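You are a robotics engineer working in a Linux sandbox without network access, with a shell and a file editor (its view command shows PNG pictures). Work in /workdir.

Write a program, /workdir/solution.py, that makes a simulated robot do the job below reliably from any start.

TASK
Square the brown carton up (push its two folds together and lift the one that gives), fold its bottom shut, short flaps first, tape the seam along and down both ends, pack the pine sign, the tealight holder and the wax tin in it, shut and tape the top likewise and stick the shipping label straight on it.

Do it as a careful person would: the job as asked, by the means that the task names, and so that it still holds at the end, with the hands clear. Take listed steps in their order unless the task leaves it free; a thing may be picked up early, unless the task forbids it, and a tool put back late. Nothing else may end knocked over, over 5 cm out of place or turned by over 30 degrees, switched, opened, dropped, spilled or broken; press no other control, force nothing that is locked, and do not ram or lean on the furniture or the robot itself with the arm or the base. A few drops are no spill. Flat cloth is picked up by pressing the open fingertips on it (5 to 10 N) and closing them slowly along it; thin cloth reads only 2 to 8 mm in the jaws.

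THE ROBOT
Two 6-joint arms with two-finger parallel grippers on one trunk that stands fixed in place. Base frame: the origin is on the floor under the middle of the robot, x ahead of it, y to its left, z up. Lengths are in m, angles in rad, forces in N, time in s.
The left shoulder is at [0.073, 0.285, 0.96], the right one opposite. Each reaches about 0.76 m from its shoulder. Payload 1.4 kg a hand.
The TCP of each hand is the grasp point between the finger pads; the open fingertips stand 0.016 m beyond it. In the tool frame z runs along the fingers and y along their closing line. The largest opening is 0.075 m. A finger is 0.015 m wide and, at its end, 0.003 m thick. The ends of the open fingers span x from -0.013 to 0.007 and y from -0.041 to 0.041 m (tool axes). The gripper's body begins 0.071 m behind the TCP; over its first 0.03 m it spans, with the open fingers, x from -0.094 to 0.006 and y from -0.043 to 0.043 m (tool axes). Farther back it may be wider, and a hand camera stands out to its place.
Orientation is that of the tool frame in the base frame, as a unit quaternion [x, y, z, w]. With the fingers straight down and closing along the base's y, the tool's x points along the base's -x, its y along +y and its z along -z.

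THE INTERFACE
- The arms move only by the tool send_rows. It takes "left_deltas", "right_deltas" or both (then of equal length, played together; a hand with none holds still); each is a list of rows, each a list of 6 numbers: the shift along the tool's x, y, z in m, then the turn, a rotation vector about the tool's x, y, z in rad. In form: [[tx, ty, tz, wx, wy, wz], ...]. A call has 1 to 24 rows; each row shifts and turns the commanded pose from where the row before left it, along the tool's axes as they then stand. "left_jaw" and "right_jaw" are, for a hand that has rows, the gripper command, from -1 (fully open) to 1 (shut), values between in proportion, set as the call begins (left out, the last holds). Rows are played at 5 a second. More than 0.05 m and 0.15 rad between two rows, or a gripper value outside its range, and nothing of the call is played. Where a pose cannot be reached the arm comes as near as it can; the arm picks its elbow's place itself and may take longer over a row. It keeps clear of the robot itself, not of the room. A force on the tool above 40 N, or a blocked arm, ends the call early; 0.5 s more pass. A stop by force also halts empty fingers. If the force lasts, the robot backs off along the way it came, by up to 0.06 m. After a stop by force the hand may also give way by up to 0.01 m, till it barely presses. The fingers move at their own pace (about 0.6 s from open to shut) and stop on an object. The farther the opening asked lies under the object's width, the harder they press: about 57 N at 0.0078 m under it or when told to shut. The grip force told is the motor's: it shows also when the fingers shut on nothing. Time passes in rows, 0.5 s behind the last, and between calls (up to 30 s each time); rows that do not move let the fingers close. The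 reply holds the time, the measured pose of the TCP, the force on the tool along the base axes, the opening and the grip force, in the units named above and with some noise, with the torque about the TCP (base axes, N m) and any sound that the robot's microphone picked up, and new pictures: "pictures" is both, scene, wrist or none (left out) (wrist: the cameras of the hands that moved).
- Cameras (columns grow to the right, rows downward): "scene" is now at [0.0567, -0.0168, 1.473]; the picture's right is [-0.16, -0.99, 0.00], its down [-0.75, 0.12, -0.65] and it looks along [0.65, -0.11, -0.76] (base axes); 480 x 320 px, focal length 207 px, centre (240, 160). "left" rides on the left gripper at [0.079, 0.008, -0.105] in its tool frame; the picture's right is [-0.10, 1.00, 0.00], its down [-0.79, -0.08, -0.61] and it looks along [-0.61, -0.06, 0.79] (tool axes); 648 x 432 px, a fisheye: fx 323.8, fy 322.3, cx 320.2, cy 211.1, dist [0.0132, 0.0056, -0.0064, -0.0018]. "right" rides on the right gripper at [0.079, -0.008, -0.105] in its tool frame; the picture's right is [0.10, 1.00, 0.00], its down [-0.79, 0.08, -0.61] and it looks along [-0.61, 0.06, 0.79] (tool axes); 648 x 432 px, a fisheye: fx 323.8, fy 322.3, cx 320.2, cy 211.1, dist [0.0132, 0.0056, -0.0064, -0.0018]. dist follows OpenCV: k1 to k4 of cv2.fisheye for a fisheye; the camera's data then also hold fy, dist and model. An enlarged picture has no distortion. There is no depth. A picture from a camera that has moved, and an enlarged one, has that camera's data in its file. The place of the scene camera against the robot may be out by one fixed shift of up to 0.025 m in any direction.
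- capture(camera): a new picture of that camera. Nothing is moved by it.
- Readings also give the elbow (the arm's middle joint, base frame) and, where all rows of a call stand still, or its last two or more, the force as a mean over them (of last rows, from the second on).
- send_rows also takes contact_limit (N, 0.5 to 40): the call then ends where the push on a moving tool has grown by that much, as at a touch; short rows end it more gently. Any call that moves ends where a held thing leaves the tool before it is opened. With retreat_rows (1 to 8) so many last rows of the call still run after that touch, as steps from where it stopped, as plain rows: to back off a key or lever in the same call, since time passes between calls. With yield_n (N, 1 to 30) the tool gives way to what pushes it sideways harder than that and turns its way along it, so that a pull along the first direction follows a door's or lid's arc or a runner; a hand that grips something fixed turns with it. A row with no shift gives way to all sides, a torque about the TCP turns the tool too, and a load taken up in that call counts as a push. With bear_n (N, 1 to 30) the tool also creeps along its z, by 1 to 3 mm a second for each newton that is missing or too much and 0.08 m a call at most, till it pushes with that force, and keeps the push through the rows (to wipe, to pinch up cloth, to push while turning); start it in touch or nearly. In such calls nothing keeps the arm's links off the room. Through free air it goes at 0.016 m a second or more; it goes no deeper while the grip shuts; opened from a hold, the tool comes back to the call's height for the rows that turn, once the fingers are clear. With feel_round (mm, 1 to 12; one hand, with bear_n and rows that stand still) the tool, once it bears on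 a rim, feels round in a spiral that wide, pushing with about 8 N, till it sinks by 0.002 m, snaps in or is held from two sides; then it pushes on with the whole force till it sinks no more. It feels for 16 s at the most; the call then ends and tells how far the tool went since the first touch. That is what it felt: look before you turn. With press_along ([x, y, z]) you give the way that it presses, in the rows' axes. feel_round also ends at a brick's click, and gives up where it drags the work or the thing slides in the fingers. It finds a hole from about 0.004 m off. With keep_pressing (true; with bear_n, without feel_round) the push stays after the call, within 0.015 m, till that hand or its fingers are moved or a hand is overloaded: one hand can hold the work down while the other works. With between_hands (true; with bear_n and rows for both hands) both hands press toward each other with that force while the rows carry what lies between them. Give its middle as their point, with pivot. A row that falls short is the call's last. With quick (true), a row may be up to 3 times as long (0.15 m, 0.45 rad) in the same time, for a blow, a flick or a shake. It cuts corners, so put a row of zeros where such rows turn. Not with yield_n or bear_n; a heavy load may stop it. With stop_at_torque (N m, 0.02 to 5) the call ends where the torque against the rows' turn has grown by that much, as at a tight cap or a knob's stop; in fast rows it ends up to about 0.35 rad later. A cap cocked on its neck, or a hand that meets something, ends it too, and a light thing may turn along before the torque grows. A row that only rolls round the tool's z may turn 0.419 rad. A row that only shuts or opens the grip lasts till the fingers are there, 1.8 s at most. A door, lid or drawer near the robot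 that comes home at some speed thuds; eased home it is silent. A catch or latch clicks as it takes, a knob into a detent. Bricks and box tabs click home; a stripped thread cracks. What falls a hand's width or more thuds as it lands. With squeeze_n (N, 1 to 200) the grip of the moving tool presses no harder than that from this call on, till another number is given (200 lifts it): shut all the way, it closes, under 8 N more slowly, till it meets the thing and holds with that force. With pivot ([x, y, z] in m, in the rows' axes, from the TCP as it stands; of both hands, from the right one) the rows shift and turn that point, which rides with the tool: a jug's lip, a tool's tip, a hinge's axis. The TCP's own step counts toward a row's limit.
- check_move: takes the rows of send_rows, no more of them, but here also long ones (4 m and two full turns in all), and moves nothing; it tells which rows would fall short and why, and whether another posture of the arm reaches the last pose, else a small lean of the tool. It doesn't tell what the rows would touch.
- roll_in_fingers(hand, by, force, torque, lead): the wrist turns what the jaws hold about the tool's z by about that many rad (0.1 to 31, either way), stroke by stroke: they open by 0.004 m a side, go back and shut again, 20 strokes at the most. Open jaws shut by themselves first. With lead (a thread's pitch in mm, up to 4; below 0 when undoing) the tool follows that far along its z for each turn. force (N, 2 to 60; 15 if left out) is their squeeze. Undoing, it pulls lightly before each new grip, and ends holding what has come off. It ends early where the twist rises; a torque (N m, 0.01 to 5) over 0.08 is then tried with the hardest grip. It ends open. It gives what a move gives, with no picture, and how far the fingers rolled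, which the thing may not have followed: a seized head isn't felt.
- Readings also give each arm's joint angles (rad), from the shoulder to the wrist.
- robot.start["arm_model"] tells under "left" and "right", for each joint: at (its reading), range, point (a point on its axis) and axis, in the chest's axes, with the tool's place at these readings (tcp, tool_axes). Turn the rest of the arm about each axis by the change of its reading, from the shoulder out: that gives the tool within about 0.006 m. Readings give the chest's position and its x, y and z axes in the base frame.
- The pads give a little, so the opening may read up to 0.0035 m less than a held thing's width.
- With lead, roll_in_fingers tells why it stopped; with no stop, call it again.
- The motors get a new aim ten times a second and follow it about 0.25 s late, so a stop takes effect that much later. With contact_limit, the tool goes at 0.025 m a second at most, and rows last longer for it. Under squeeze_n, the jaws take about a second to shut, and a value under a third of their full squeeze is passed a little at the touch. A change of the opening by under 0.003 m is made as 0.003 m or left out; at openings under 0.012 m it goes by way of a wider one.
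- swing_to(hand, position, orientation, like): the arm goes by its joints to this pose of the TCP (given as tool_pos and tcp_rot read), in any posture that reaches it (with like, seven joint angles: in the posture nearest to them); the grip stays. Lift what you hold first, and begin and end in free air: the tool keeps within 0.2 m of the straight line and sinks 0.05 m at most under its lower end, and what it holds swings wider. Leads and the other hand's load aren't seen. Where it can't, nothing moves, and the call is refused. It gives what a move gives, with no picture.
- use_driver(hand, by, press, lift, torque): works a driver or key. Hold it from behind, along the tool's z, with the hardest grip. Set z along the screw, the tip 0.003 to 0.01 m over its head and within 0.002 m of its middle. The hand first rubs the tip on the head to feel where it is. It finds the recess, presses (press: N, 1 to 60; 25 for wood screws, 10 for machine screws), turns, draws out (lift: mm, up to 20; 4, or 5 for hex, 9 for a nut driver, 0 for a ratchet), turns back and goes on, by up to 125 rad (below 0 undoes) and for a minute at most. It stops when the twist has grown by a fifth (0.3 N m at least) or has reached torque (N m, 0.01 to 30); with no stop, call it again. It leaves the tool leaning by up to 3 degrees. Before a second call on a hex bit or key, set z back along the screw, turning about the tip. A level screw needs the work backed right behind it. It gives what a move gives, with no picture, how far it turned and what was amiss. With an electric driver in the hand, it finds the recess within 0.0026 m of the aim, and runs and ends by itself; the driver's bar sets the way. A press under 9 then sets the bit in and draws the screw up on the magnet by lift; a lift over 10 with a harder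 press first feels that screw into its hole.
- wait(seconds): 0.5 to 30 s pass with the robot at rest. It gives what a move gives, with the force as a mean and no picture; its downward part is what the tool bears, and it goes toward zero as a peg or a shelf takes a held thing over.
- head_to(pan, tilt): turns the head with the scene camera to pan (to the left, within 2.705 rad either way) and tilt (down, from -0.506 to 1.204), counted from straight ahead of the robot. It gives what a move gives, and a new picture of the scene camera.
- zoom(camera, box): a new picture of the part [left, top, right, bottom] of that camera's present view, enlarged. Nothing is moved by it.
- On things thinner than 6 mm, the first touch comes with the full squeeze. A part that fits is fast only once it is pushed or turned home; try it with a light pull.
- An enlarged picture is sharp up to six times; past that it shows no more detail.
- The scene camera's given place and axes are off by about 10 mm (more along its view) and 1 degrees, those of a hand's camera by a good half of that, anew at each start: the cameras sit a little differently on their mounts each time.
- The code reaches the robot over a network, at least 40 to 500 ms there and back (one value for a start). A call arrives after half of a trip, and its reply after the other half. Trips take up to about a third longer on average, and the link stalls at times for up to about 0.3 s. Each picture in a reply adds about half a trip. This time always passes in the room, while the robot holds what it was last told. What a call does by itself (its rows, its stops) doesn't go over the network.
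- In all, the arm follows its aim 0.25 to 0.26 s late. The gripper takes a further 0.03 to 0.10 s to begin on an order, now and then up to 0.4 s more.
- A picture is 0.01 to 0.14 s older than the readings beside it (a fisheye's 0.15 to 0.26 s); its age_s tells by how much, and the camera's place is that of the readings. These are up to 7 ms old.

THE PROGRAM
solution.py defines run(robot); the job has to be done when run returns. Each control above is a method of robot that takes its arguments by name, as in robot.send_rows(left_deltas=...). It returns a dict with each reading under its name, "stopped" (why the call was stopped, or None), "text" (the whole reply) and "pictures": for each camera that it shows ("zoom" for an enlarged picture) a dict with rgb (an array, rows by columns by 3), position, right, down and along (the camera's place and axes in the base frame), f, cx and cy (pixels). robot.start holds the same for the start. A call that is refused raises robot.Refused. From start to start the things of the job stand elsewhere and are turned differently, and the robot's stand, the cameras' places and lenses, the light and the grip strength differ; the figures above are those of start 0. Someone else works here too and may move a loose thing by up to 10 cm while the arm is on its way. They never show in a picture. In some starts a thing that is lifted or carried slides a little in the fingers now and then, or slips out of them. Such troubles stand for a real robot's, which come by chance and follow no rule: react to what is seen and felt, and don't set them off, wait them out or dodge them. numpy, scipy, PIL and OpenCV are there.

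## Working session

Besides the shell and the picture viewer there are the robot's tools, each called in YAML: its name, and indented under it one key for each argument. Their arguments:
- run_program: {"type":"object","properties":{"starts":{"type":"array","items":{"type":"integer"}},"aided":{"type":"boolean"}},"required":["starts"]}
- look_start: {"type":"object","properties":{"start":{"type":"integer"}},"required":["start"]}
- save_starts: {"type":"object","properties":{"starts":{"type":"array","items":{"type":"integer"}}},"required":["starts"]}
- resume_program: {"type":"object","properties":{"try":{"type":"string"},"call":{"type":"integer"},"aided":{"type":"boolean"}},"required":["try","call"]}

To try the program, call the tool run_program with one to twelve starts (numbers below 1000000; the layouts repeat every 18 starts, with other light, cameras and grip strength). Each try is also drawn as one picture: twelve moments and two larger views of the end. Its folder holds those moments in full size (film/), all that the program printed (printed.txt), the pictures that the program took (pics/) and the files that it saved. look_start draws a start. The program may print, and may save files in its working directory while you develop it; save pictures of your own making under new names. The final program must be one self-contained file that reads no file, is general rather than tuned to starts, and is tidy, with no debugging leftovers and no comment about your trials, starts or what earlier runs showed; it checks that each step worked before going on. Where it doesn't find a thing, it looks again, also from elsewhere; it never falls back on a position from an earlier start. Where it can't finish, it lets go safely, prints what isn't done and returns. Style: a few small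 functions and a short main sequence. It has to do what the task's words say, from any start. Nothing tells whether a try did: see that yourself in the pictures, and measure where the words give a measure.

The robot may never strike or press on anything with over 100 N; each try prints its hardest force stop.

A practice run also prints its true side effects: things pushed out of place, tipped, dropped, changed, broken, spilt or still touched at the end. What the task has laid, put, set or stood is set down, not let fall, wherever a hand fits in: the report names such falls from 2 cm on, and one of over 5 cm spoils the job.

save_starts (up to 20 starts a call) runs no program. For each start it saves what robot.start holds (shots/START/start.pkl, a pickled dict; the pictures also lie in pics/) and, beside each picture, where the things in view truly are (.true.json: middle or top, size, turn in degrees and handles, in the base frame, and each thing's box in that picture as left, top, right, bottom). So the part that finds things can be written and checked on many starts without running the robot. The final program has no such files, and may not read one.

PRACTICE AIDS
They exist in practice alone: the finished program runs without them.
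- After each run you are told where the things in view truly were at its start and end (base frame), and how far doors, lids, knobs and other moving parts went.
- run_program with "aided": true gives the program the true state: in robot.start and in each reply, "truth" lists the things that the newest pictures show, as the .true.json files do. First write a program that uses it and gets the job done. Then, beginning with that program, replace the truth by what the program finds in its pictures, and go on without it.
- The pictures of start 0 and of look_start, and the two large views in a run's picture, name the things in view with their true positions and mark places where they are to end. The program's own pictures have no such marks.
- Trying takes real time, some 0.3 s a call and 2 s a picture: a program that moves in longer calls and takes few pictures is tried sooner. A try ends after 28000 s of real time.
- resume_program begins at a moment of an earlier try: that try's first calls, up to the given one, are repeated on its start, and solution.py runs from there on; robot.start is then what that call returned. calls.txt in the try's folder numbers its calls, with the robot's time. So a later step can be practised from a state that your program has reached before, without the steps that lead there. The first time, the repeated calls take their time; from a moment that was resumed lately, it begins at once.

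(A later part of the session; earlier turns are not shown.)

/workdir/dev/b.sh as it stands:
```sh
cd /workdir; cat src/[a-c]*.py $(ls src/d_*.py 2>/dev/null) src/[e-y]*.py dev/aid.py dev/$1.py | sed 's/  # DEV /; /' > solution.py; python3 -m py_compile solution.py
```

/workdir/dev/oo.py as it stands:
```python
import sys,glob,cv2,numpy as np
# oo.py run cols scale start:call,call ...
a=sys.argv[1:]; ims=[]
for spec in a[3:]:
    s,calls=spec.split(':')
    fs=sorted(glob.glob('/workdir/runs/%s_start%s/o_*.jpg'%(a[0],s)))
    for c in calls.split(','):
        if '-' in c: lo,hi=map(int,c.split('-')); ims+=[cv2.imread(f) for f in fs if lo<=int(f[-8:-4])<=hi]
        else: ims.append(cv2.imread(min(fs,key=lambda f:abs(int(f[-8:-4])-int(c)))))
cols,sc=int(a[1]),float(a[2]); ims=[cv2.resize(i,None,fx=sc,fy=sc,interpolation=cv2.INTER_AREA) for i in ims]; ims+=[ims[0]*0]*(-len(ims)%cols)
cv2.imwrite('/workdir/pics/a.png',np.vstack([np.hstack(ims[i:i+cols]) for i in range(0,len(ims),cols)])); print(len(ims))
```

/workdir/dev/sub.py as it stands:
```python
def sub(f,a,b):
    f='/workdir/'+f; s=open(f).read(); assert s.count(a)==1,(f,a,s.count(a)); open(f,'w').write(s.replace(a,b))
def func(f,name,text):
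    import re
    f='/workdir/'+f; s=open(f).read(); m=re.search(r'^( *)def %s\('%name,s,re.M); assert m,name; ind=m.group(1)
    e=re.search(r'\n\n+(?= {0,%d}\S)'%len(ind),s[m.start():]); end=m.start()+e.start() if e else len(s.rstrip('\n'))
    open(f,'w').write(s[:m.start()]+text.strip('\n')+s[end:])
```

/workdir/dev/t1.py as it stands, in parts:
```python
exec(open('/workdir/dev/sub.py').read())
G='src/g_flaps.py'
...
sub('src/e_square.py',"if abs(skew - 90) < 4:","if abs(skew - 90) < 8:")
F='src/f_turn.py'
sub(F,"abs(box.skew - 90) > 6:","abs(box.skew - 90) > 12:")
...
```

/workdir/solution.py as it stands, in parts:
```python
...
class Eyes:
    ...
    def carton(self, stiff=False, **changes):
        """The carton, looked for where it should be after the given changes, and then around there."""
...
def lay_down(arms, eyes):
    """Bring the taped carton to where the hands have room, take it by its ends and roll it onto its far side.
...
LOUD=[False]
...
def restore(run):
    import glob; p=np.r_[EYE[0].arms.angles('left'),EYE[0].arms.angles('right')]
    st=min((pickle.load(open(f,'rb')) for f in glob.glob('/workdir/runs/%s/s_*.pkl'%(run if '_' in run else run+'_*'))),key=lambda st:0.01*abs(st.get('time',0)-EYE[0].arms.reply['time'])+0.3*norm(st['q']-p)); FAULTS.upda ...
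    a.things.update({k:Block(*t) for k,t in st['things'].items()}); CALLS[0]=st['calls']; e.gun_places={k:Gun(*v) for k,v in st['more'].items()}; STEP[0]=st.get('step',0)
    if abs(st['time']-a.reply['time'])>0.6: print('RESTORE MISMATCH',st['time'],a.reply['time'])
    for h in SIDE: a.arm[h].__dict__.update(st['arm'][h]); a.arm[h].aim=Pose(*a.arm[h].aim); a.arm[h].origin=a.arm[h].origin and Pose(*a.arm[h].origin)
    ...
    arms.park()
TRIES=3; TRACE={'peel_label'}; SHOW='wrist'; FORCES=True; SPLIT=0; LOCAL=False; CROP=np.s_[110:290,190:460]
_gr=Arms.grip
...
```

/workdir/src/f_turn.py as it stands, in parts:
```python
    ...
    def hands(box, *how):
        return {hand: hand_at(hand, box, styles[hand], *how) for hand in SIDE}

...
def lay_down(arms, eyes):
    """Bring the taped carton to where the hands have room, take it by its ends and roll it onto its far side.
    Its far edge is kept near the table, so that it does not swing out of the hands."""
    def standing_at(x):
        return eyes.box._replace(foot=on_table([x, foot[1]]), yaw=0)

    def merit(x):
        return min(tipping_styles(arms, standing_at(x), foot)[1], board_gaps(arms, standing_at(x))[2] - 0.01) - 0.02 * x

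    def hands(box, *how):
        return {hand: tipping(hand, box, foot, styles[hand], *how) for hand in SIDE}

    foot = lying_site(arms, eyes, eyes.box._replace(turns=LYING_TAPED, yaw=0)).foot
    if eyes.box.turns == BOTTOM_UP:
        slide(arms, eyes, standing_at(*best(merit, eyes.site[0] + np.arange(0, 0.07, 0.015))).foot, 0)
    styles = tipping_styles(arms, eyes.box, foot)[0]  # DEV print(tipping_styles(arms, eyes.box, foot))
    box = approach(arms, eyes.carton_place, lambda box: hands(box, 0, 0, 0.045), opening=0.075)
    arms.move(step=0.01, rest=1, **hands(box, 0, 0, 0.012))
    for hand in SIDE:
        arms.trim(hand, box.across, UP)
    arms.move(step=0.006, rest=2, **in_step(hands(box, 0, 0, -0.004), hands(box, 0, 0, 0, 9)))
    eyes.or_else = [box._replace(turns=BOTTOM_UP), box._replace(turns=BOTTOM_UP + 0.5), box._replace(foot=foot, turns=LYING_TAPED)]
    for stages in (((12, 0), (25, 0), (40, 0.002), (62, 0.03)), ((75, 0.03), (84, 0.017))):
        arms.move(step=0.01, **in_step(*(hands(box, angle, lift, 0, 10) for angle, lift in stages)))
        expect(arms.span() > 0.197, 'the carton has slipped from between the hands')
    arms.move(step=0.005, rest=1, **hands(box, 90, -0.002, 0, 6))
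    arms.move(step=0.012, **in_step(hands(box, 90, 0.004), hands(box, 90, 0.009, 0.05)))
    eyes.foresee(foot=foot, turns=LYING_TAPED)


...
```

```bash
cd /workdir; cat > dev/m3.py <<'E'
TRIES=3; TRACE={'lay_down'}; SHOW='zoom'; FORCES=False; SPLIT=1; LOCAL=True; LOUD=[1]
def main(arms,eyes):
    restore('173')
    lay_down(arms,eyes); eyes.carton()
E
sh dev/b.sh m3; python3 -m py_compile solution.py
```

```text
(no output)
```

resume_program:
  try: "173_start17"
  call: 316
  aided: true

```text
start 17: the program ran to its end; ended at 705 s after 28 calls; force stops 0; side effects: none; picture: runs/178_start17/film.png
truly, at the start (base frame, m): pine sign middle [0.493, -0.445, 0.764], turned -91.0 degrees; brown carton inside top [0.297, 0.006, 0.818], turned -79.0 degrees; tealight holder middle [0.371, -0.49, 0.775], turned -97.0 degrees; wax tin middle [0.376, -0.392, 0.769], turned -93.0 degrees; shipping label middle [0.464, 0.365, 0.83], turned -91.0 degrees; brown carton left bottom flap middle [0.252, 0.028, 0.748], turned to 0.0 degrees (shut 90.0, open 0.0); brown carton front bottom flap middle [0.254, -0.002, 0.742], turned to 0.0 degrees (shut 90.0, open 0.0); brown carton left wall middle [0.335, 0.045, 0.748], turned to 2.0 degrees (shut 90.0, open 0.0); brown carton back bottom flap middle [0.283, -0.149, 0.751], turned to 0.0 degrees (shut 90.0, open 0.0); brown carton back wall middle [0.37, -0.132, 0.751], turned to 178.0 degrees (shut 90.0, open 0.0); brown carton left top flap middle [0.418, 0.061, 0.748], turned to 0.0 degrees (shut 90.0, open 0.0); brown carton front top flap middle [0.428, 0.032, 0.742], turned to 0.0 degrees (shut 90.0, open 0.0); brown carton back top flap middle [0.457, -0.115, 0.751], turned to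 0.0 degrees (shut 90.0, open 0.0); red work board middle [0.424, -0.442, 0.747], turned -93.0 degrees; red tape gun middle [0.39, 0.226, 0.784], turned -1.0 degrees; carton leaflet middle [0.636, -0.088, 0.873], turned -88.0 degrees
truly, at the end (base frame, m): brown carton middle [0.391, -0.037, 0.895], turned -85.0 degrees; pine sign middle [0.493, -0.445, 0.764], turned -91.0 degrees; brown carton inside top [0.435, -0.033, 0.819], turned -85.0 degrees; tealight holder middle [0.371, -0.49, 0.775], turned -97.0 degrees; wax tin middle [0.376, -0.392, 0.769], turned -93.0 degrees; shipping label middle [0.464, 0.365, 0.83], turned -91.0 degrees; brown carton front top flap middle [0.302, -0.044, 0.895], turned to 0.4 degrees (shut 90.0, open 0.0); brown carton front bottom flap middle [0.441, -0.032, 0.857], turned to 90.6 degrees (shut 90.0, open 0.0); brown carton left wall middle [0.382, 0.07, 0.819], turned to 90.4 degrees (shut 90.0, open 0.0); brown carton right wall middle [0.4, -0.142, 0.818], turned to 90.4 degrees (shut 90.0, open 0.0); brown carton left bottom flap middle [0.429, 0.036, 0.818], turned to 94.2 degrees (shut 90.0, open 0.0); brown carton left top flap middle [0.297, 0.063, 0.819], turned to 0.7 degrees (shut 90.0, open 0.0); brown carton right top flap middle [0.315, -0.15, 0.819], turned to 0.0 degrees (shut 90.0, open 0.0); brown carton back bottom flap middle [0.441, -0.031, 0.78], turned to 90.4 degrees (shut 90.0, open 0.0); brown carton back wall middle [0.391, -0.035, 0.742], turned to 89.6 degrees (shut 90.0, open 0.0); brown carton back top flap middle [0.302, -0.043, 0.742], turned to 1.1 degrees (shut 90.0, open 0.0)
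truly, parts that move: brown carton left bottom flap turns from 90 (shut) to 0 (open) degrees: 0 at the start, -44.2 to 172 on the way, 94.2 at the end; brown carton front bottom flap turns from 90 (shut) to 0 (open) degrees: 0 at the start, 0 to 90.8 on the way, 90.6 at the end; brown carton left wall turns from 90 (shut) to 0 (open) degrees: 2 at the start, 2 to 135 on the way, 90.4 at the end; brown carton back bottom flap turns from 90 (shut) to 0 (open) degrees: 0 at the start, -8.9 to 90.7 on the way, 90.4 at the end; brown carton back wall turns from 90 (shut) to 0 (open) degrees: 178 at the start, 45 to 178 on the way, 89.6 at the end; brown carton left top flap turns from 90 (shut) to 0 (open) degrees: 0 at the start, 0 to 0.8 on the way, 0.7 at the end; brown carton front top flap turns from 90 (shut) to 0 (open) degrees: 0 at the start, -0.2 to 4.7 on the way, 0.4 at the end; brown carton back top flap turns from 90 (shut) to 0 (open) degrees: 0 at the start, -0.4 to 3 on the way, 1.1 at the end
 664 #317 > lay_down
 664 #318 BOX 1 (0.386 -0.006) y-34 a90[90 90 90 90] ?
 664 #318 > shift
{'left': (38, 58, -90), 'right': (30, 70, 90)} [0.012, 0.012]
 670 #321 BOX 1 (0.386 -0.006) y-34 a90[90 90 90 90] TRUE 1 (0.385 -0.010) y-35 a90[91 90 95 97]
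 681 #327 BOX 1 (0.384 -0.029) y-1 a90[90 90 90 90] TRUE 1 (0.383 -0.033) y-1 a90[91 90 95 97]
({'left': (26, 35, -90), 'right': (26, 35, 90)}, 0.012)
 681 #328 BOX 1 (0.384 -0.029) y-1 a90[90 90 90 90] TRUE 1 (0.383 -0.033) y-1 a90[91 90 95 97]
 687 #330 BOX 1 (0.384 -0.029) y-1 a90[90 90 90 90] TRUE 1 (0.383 -0.033) y-1 a90[91 90 95 97]
 690 #332  .lay_d L(-3 -1 -2) R(2 0 0) T 1 (0.383 -0.033) y-1 a90[91 90 95 97] in (-10 125 -33)(25 -90 36) (-7 -117 -37)(26 90 35)
 691 #334  .lay_d L(-2 -3 0) R(-1 2 0) T 1 (0.386 -0.031) y-1 a90[91 90 95 97] in (-8 110 -37)(26 -89 37) (-7 -104 -37)(26 90 35)
 694 #336  .lay_d L(0 3 -1) R(1 -3 -1) T 1 (0.385 -0.032) y-2 a90[91 90 95 97] in (-8 108 -39)(25 -90 36) (-8 -103 -37)(25 91 34)
 696 #338  .lay_d L(3 3 1) R(-6 -3 -6) T 1 (0.385 -0.031) y0 a90[91 90 94 97] OFF 9 -0 0.011 in (-11 108 -38)(28 -91 32) (-18 -103 -34)(26 90 36)
 698 #340  .lay_d L(1 3 -1) R(-9 -3 -6) T 1 (0.385 -0.032) y-0 a90[91 90 94 97] OFF 19 -0 0.018 in (-15 109 -38)(29 -90 32) (-22 -103 -31)(28 90 34)
 699 #342  .lay_d L(1 3 -2) R(-9 -2 -5) T 1 (0.389 -0.032) y-1 a90[91 90 94 97] OFF 27 -0 0.022 in (-16 108 -39)(32 -90 29) (-22 -103 -33)(31 90 31)
 702 #344  .lay_d L(6 21 -16) R(-5 -22 -19) T 2 (0.391 -0.036) y5 a90 in (-9 95 -131)(18 -92 36) (-1 -80 -135)(-2 94 35)
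#344 TROUBLE the carton has slipped from between the hands
```

```bash
cd /workdir; python3 dev/oo.py 178 3 1 17:334,336,338,340,342,344
```

```text
6
```

View /workdir/pics/a.png

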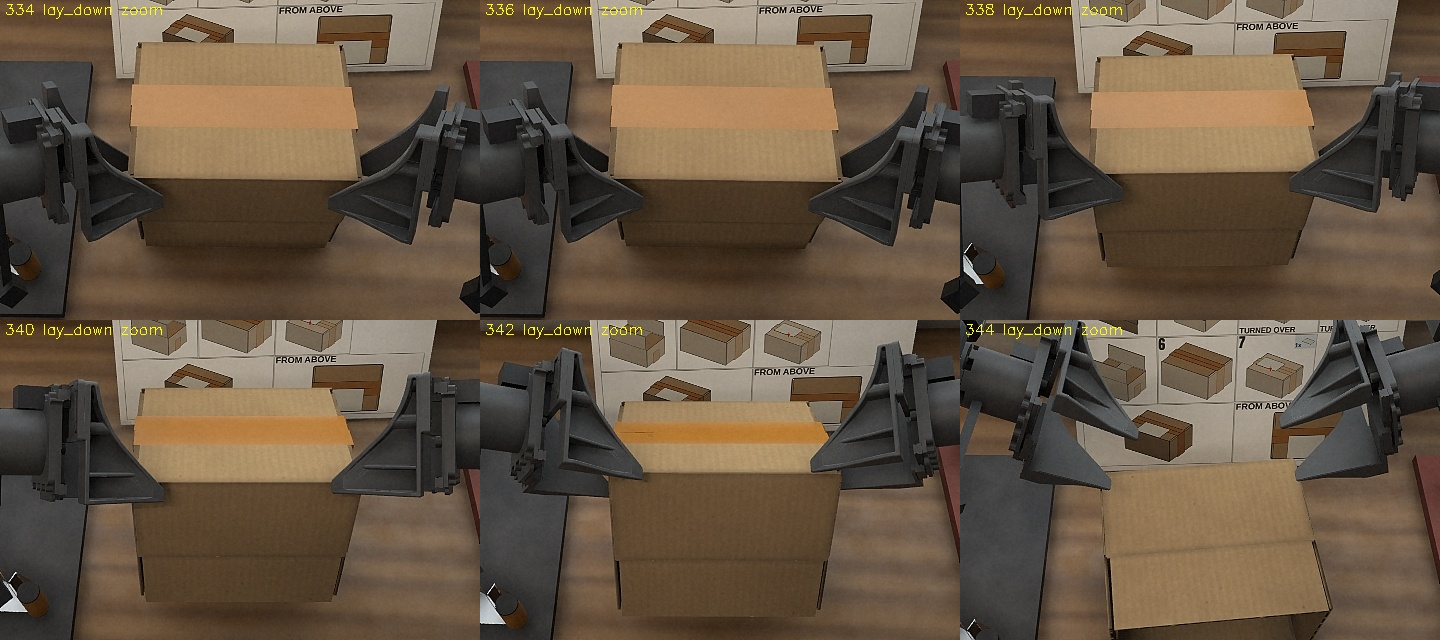

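```bash
cd /workdir; for s in 17 7 14 0 1 11; do echo "== $s"; awk '{print $2,$3,$4,$5,$6,$7}' runs/173_start$s/defl.txt | sort -k3 -n -r | head -7 | tr '\n' ';'; echo; done; cat runs/178_start17/defl.txt
```

```text
== 17
peel_label left 104 0.34 0.0 26.1;shut_long_flaps right 101 0.37 17.0 23.1;shut_long_flaps right 98 0.34 16.0 20.6;shut_long_flaps right 94 0.33 17.0 31.6;shut_long_flaps right 93 0.30 16.0 24.6;push left 88 0.32 18.6 19.1;push left 84 0.34 19.9 15.9;
== 7
shut_long_flaps right 89 0.29 16.0 21.1;push left 88 0.33 18.6 16.5;shut_long_flaps right 87 0.30 17.0 24.4;shut_long_flaps right 84 0.31 17.0 20.6;push left 84 0.34 19.9 14.1;shut_long_flaps right 83 0.29 16.0 20.1;push right 81 0.27 20.0 17.6;
== 14
shut_long_flaps right 102 0.36 17.0 26.1;shut_long_flaps right 100 0.35 17.0 27.3;shut_long_flaps right 99 0.34 16.0 23.5;shut_long_flaps right 97 0.32 16.0 24.6;push left 97 0.37 18.6 18.2;push left 93 0.38 19.9 15.1;push left 78 0.32 17.0 12.1;
== 0
shut_long_flaps right 107 0.37 17.0 24.0;shut_long_flaps right 105 0.36 17.0 26.4;shut_long_flaps right 103 0.34 16.0 22.3;shut_long_flaps right 102 0.33 16.0 22.8;push left 90 0.34 18.6 18.8;push left 87 0.36 19.9 16.1;seal right 84 0.25 14.0 19.7;
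== 1
shut_long_flaps right 105 0.34 17.0 22.3;shut_long_flaps right 103 0.32 16.0 20.8;shut_long_flaps right 101 0.35 17.0 21.8;shut_long_flaps right 98 0.33 16.0 20.3;seal right 82 0.24 14.0 18.3;seal right 82 0.23 14.0 18.1;push left 82 0.31 18.6 19.3;
== 11
shut_long_flaps right 105 0.36 17.0 24.3;shut_long_flaps right 103 0.35 17.0 28.0;shut_long_flaps right 101 0.34 16.0 20.8;shut_long_flaps right 101 0.33 16.0 23.5;seal right 83 0.26 14.0 18.0;seal right 78 0.24 14.0 17.0;push left 72 0.31 19.9 15.4;
337 lay_down left 35 0.14 10.0 8.8
```

```bash
cd /workdir; python3 - <<'E'
exec(open('/workdir/dev/sub.py').read())
sub('src/f_turn.py','hands(box, 0, 0, 0, 9)))','hands(box, 0, 0, 0, 12)))')
sub('src/f_turn.py','hands(box, angle, lift, 0, 10)','hands(box, angle, lift, 0, 14)')
sub('dev/m3.py','FORCES=False; SPLIT=1','FORCES=True; SPLIT=0')
E
sh dev/b.sh m3; python3 -m py_compile solution.py
```

```text
(no output)
```

resume_program:
  try: "173_start17"
  call: 316
  aided: true

```text
start 17: the program ran to its end; ended at 710 s after 27 calls; force stops 0; side effects: none; picture: runs/179_start17/film.png
truly, at the start (base frame, m): pine sign middle [0.493, -0.445, 0.764], turned -91.0 degrees; brown carton inside top [0.297, 0.006, 0.818], turned -79.0 degrees; tealight holder middle [0.371, -0.49, 0.775], turned -97.0 degrees; wax tin middle [0.376, -0.392, 0.769], turned -93.0 degrees; shipping label middle [0.464, 0.365, 0.83], turned -91.0 degrees; brown carton left bottom flap middle [0.252, 0.028, 0.748], turned to 0.0 degrees (shut 90.0, open 0.0); brown carton front bottom flap middle [0.254, -0.002, 0.742], turned to 0.0 degrees (shut 90.0, open 0.0); brown carton left wall middle [0.335, 0.045, 0.748], turned to 2.0 degrees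 (shut 90.0, open 0.0); brown carton back bottom flap middle [0.283, -0.149, 0.751], turned to 0.0 degrees (shut 90.0, open 0.0); brown carton back wall middle [0.37, -0.132, 0.751], turned to 178.0 degrees (shut 90.0, open 0.0); brown carton left top flap middle [0.418, 0.061, 0.748], turned to 0.0 degrees (shut 90.0, open 0.0); brown carton front top flap middle [0.428, 0.032, 0.742], turned to 0.0 degrees (shut 90.0, open 0.0); brown carton back top flap middle [0.457, -0.115, 0.751], turned to 0.0 degrees (shut 90.0, open 0.0); red work board middle [0.424, -0.442, 0.747], turned -93.0 degrees; red tape gun middle [0.39, 0.226, 0.784], turned -1.0 degrees; carton leaflet middle [0.636, -0.088, 0.873], turned -88.0 degrees
truly, at the end (base frame, m): brown carton middle [0.431, -0.033, 0.895], turned -91.0 degrees; shipping label middle [0.464, 0.365, 0.83], turned -91.0 degrees; brown carton left wall middle [0.432, 0.074, 0.819], turned to 90.4 degrees (shut 90.0, open 0.0); brown carton right wall middle [0.43, -0.14, 0.818], turned to 90.4 degrees (shut 90.0, open 0.0); brown carton left top flap middle [0.347, 0.074, 0.819], turned to 0.7 degrees (shut 90.0, open 0.0); brown carton right top flap middle [0.345, -0.139, 0.819], turned to 0.0 degrees (shut 90.0, open 0.0); brown carton front bottom flap middle [0.482, -0.034, 0.857], turned to 90.6 degrees (shut 90.0, open 0.0); brown carton front top flap middle [0.343, -0.033, 0.895], turned to 0.2 degrees (shut 90.0, open 0.0); carton leaflet middle [0.641, -0.09, 0.873], turned -89.0 degrees; black work board middle [0.398, 0.294, 0.747], turned -91.0 degrees; brown carton back top flap middle [0.343, -0.031, 0.742], turned to 0.9 degrees (shut 90.0, open 0.0); label feeder middle [0.49, 0.364, 0.792], turned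 -91.0 degrees; red tape gun middle [0.297, 0.345, 0.784], turned -78.0 degrees; red work board middle [0.424, -0.442, 0.747], turned -93.0 degrees
truly, parts that move: brown carton left bottom flap turns from 90 (shut) to 0 (open) degrees: 0 at the start, 0 to 94.8 on the way, 94.4 at the end; brown carton front bottom flap turns from 90 (shut) to 0 (open) degrees: 0 at the start, 0 to 90.7 on the way, 90.6 at the end; brown carton left wall turns from 90 (shut) to 0 (open) degrees: 2 at the start, 2 to 90.4 on the way, 90.4 at the end; brown carton back bottom flap turns from 90 (shut) to 0 (open) degrees: 0 at the start, 0 to 90.5 on the way, 90.4 at the end; brown carton back wall turns from 90 (shut) to 0 (open) degrees: 178 at the start, 89.6 to 178 on the way, 89.6 at the end; brown carton left top flap turns from 90 (shut) to 0 (open) degrees: 0 at the start, 0 to 0.7 on the way, 0.7 at the end; brown carton front top flap turns from 90 (shut) to 0 (open) degrees: 0 at the start, 0 to 0.9 on the way, 0.2 at the end; brown carton back top flap turns from 90 (shut) to 0 (open) degrees: 0 at the start, 0 to 0.9 on the way, 0.9 at the end
 664 #317 > lay_down
 664 #318 BOX 1 (0.386 -0.006) y-34 a90[90 90 90 90] ?
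 664 #318 > shift
{'left': (38, 58, -90), 'right': (30, 70, 90)} [0.012, 0.012]
 670 #321 BOX 1 (0.386 -0.006) y-34 a90[90 90 90 90] TRUE 1 (0.385 -0.010) y-35 a90[91 90 95 97]
 682 #327 BOX 1 (0.378 -0.029) y-1 a90[90 90 90 90] TRUE 1 (0.378 -0.033) y-1 a90[91 90 95 97]
({'left': (26, 35, -90), 'right': (26, 35, 90)}, 0.012)
 682 #328 BOX 1 (0.378 -0.029) y-1 a90[90 90 90 90] TRUE 1 (0.378 -0.033) y-1 a90[91 90 95 97]
 688 #330 BOX 1 (0.378 -0.029) y-1 a90[90 90 90 90] TRUE 1 (0.378 -0.033) y-1 a90[91 90 95 97]
 690 #332  .lay_d L(-2 0 -1)F(-4 3 3) R(2 1 0)F(0 -3 4) T 1 (0.378 -0.033) y-1 a90[91 90 95 97] in (-9 125 -34)(25 -90 36) (-8 -117 -37)(26 90 35)
 693 #334  .lay_d L(4 3 -1)F(5 6 -4) R(3 -3 -1)F(0 -6 -5) T 1 (0.378 -0.032) y-1 a90[91 90 95 97] in (-8 108 -40)(25 -91 34) (-9 -103 -39)(25 91 34)
 697 #336  .lay_d L(3 3 -1)F(-10 10 -1) R(-8 -4 0)F(-9 -7 -1) T 2 (0.393 -0.032) y-0 a91 OFF -16 -1 0.062 in (-12 107 -55)(18 -89 42) (-18 -102 -49)(15 90 40)
 700 #338  .lay_d L(3 4 -3)F(-13 10 0) R(-4 -5 -4)F(-9 -9 1) T 2 (0.428 -0.033) y-1 a91 OFF -5 -1 0.011 in (-11 107 -59)(17 -89 43) (-16 -101 -56)(14 91 40)
 703 #340  .lay_d L(0 3 -9)F(-6 4 1) R(-4 -3 -8)F(-8 -3 2) T 2 (0.431 -0.033) y-1 a90 in (-18 109 -42)(12 -90 42) (-20 -103 -42)(10 90 43)
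 706 #342  .lay_d L(1 1 -6)F(-13 -4 1) R(-6 -1 -7)F(-10 5 1) T 2 (0.431 -0.033) y-1 a90 in (-17 160 -50)(12 -90 42) (-21 -154 -52)(10 90 43)
 706 #343 BOX 2 (0.431 -0.029) y-0 a90 TRUE 2 (0.431 -0.033) y-1 a90
```

```bash
cd /workdir; cat dev/m1.py; sh dev/b.sh m1; python3 -m py_compile solution.py; cp -r src src_bak179
```

```text
TRACE=set(); SHOW='zoom'; TRIES=2
def main(arms,eyes):
    steps(arms,eyes)
```

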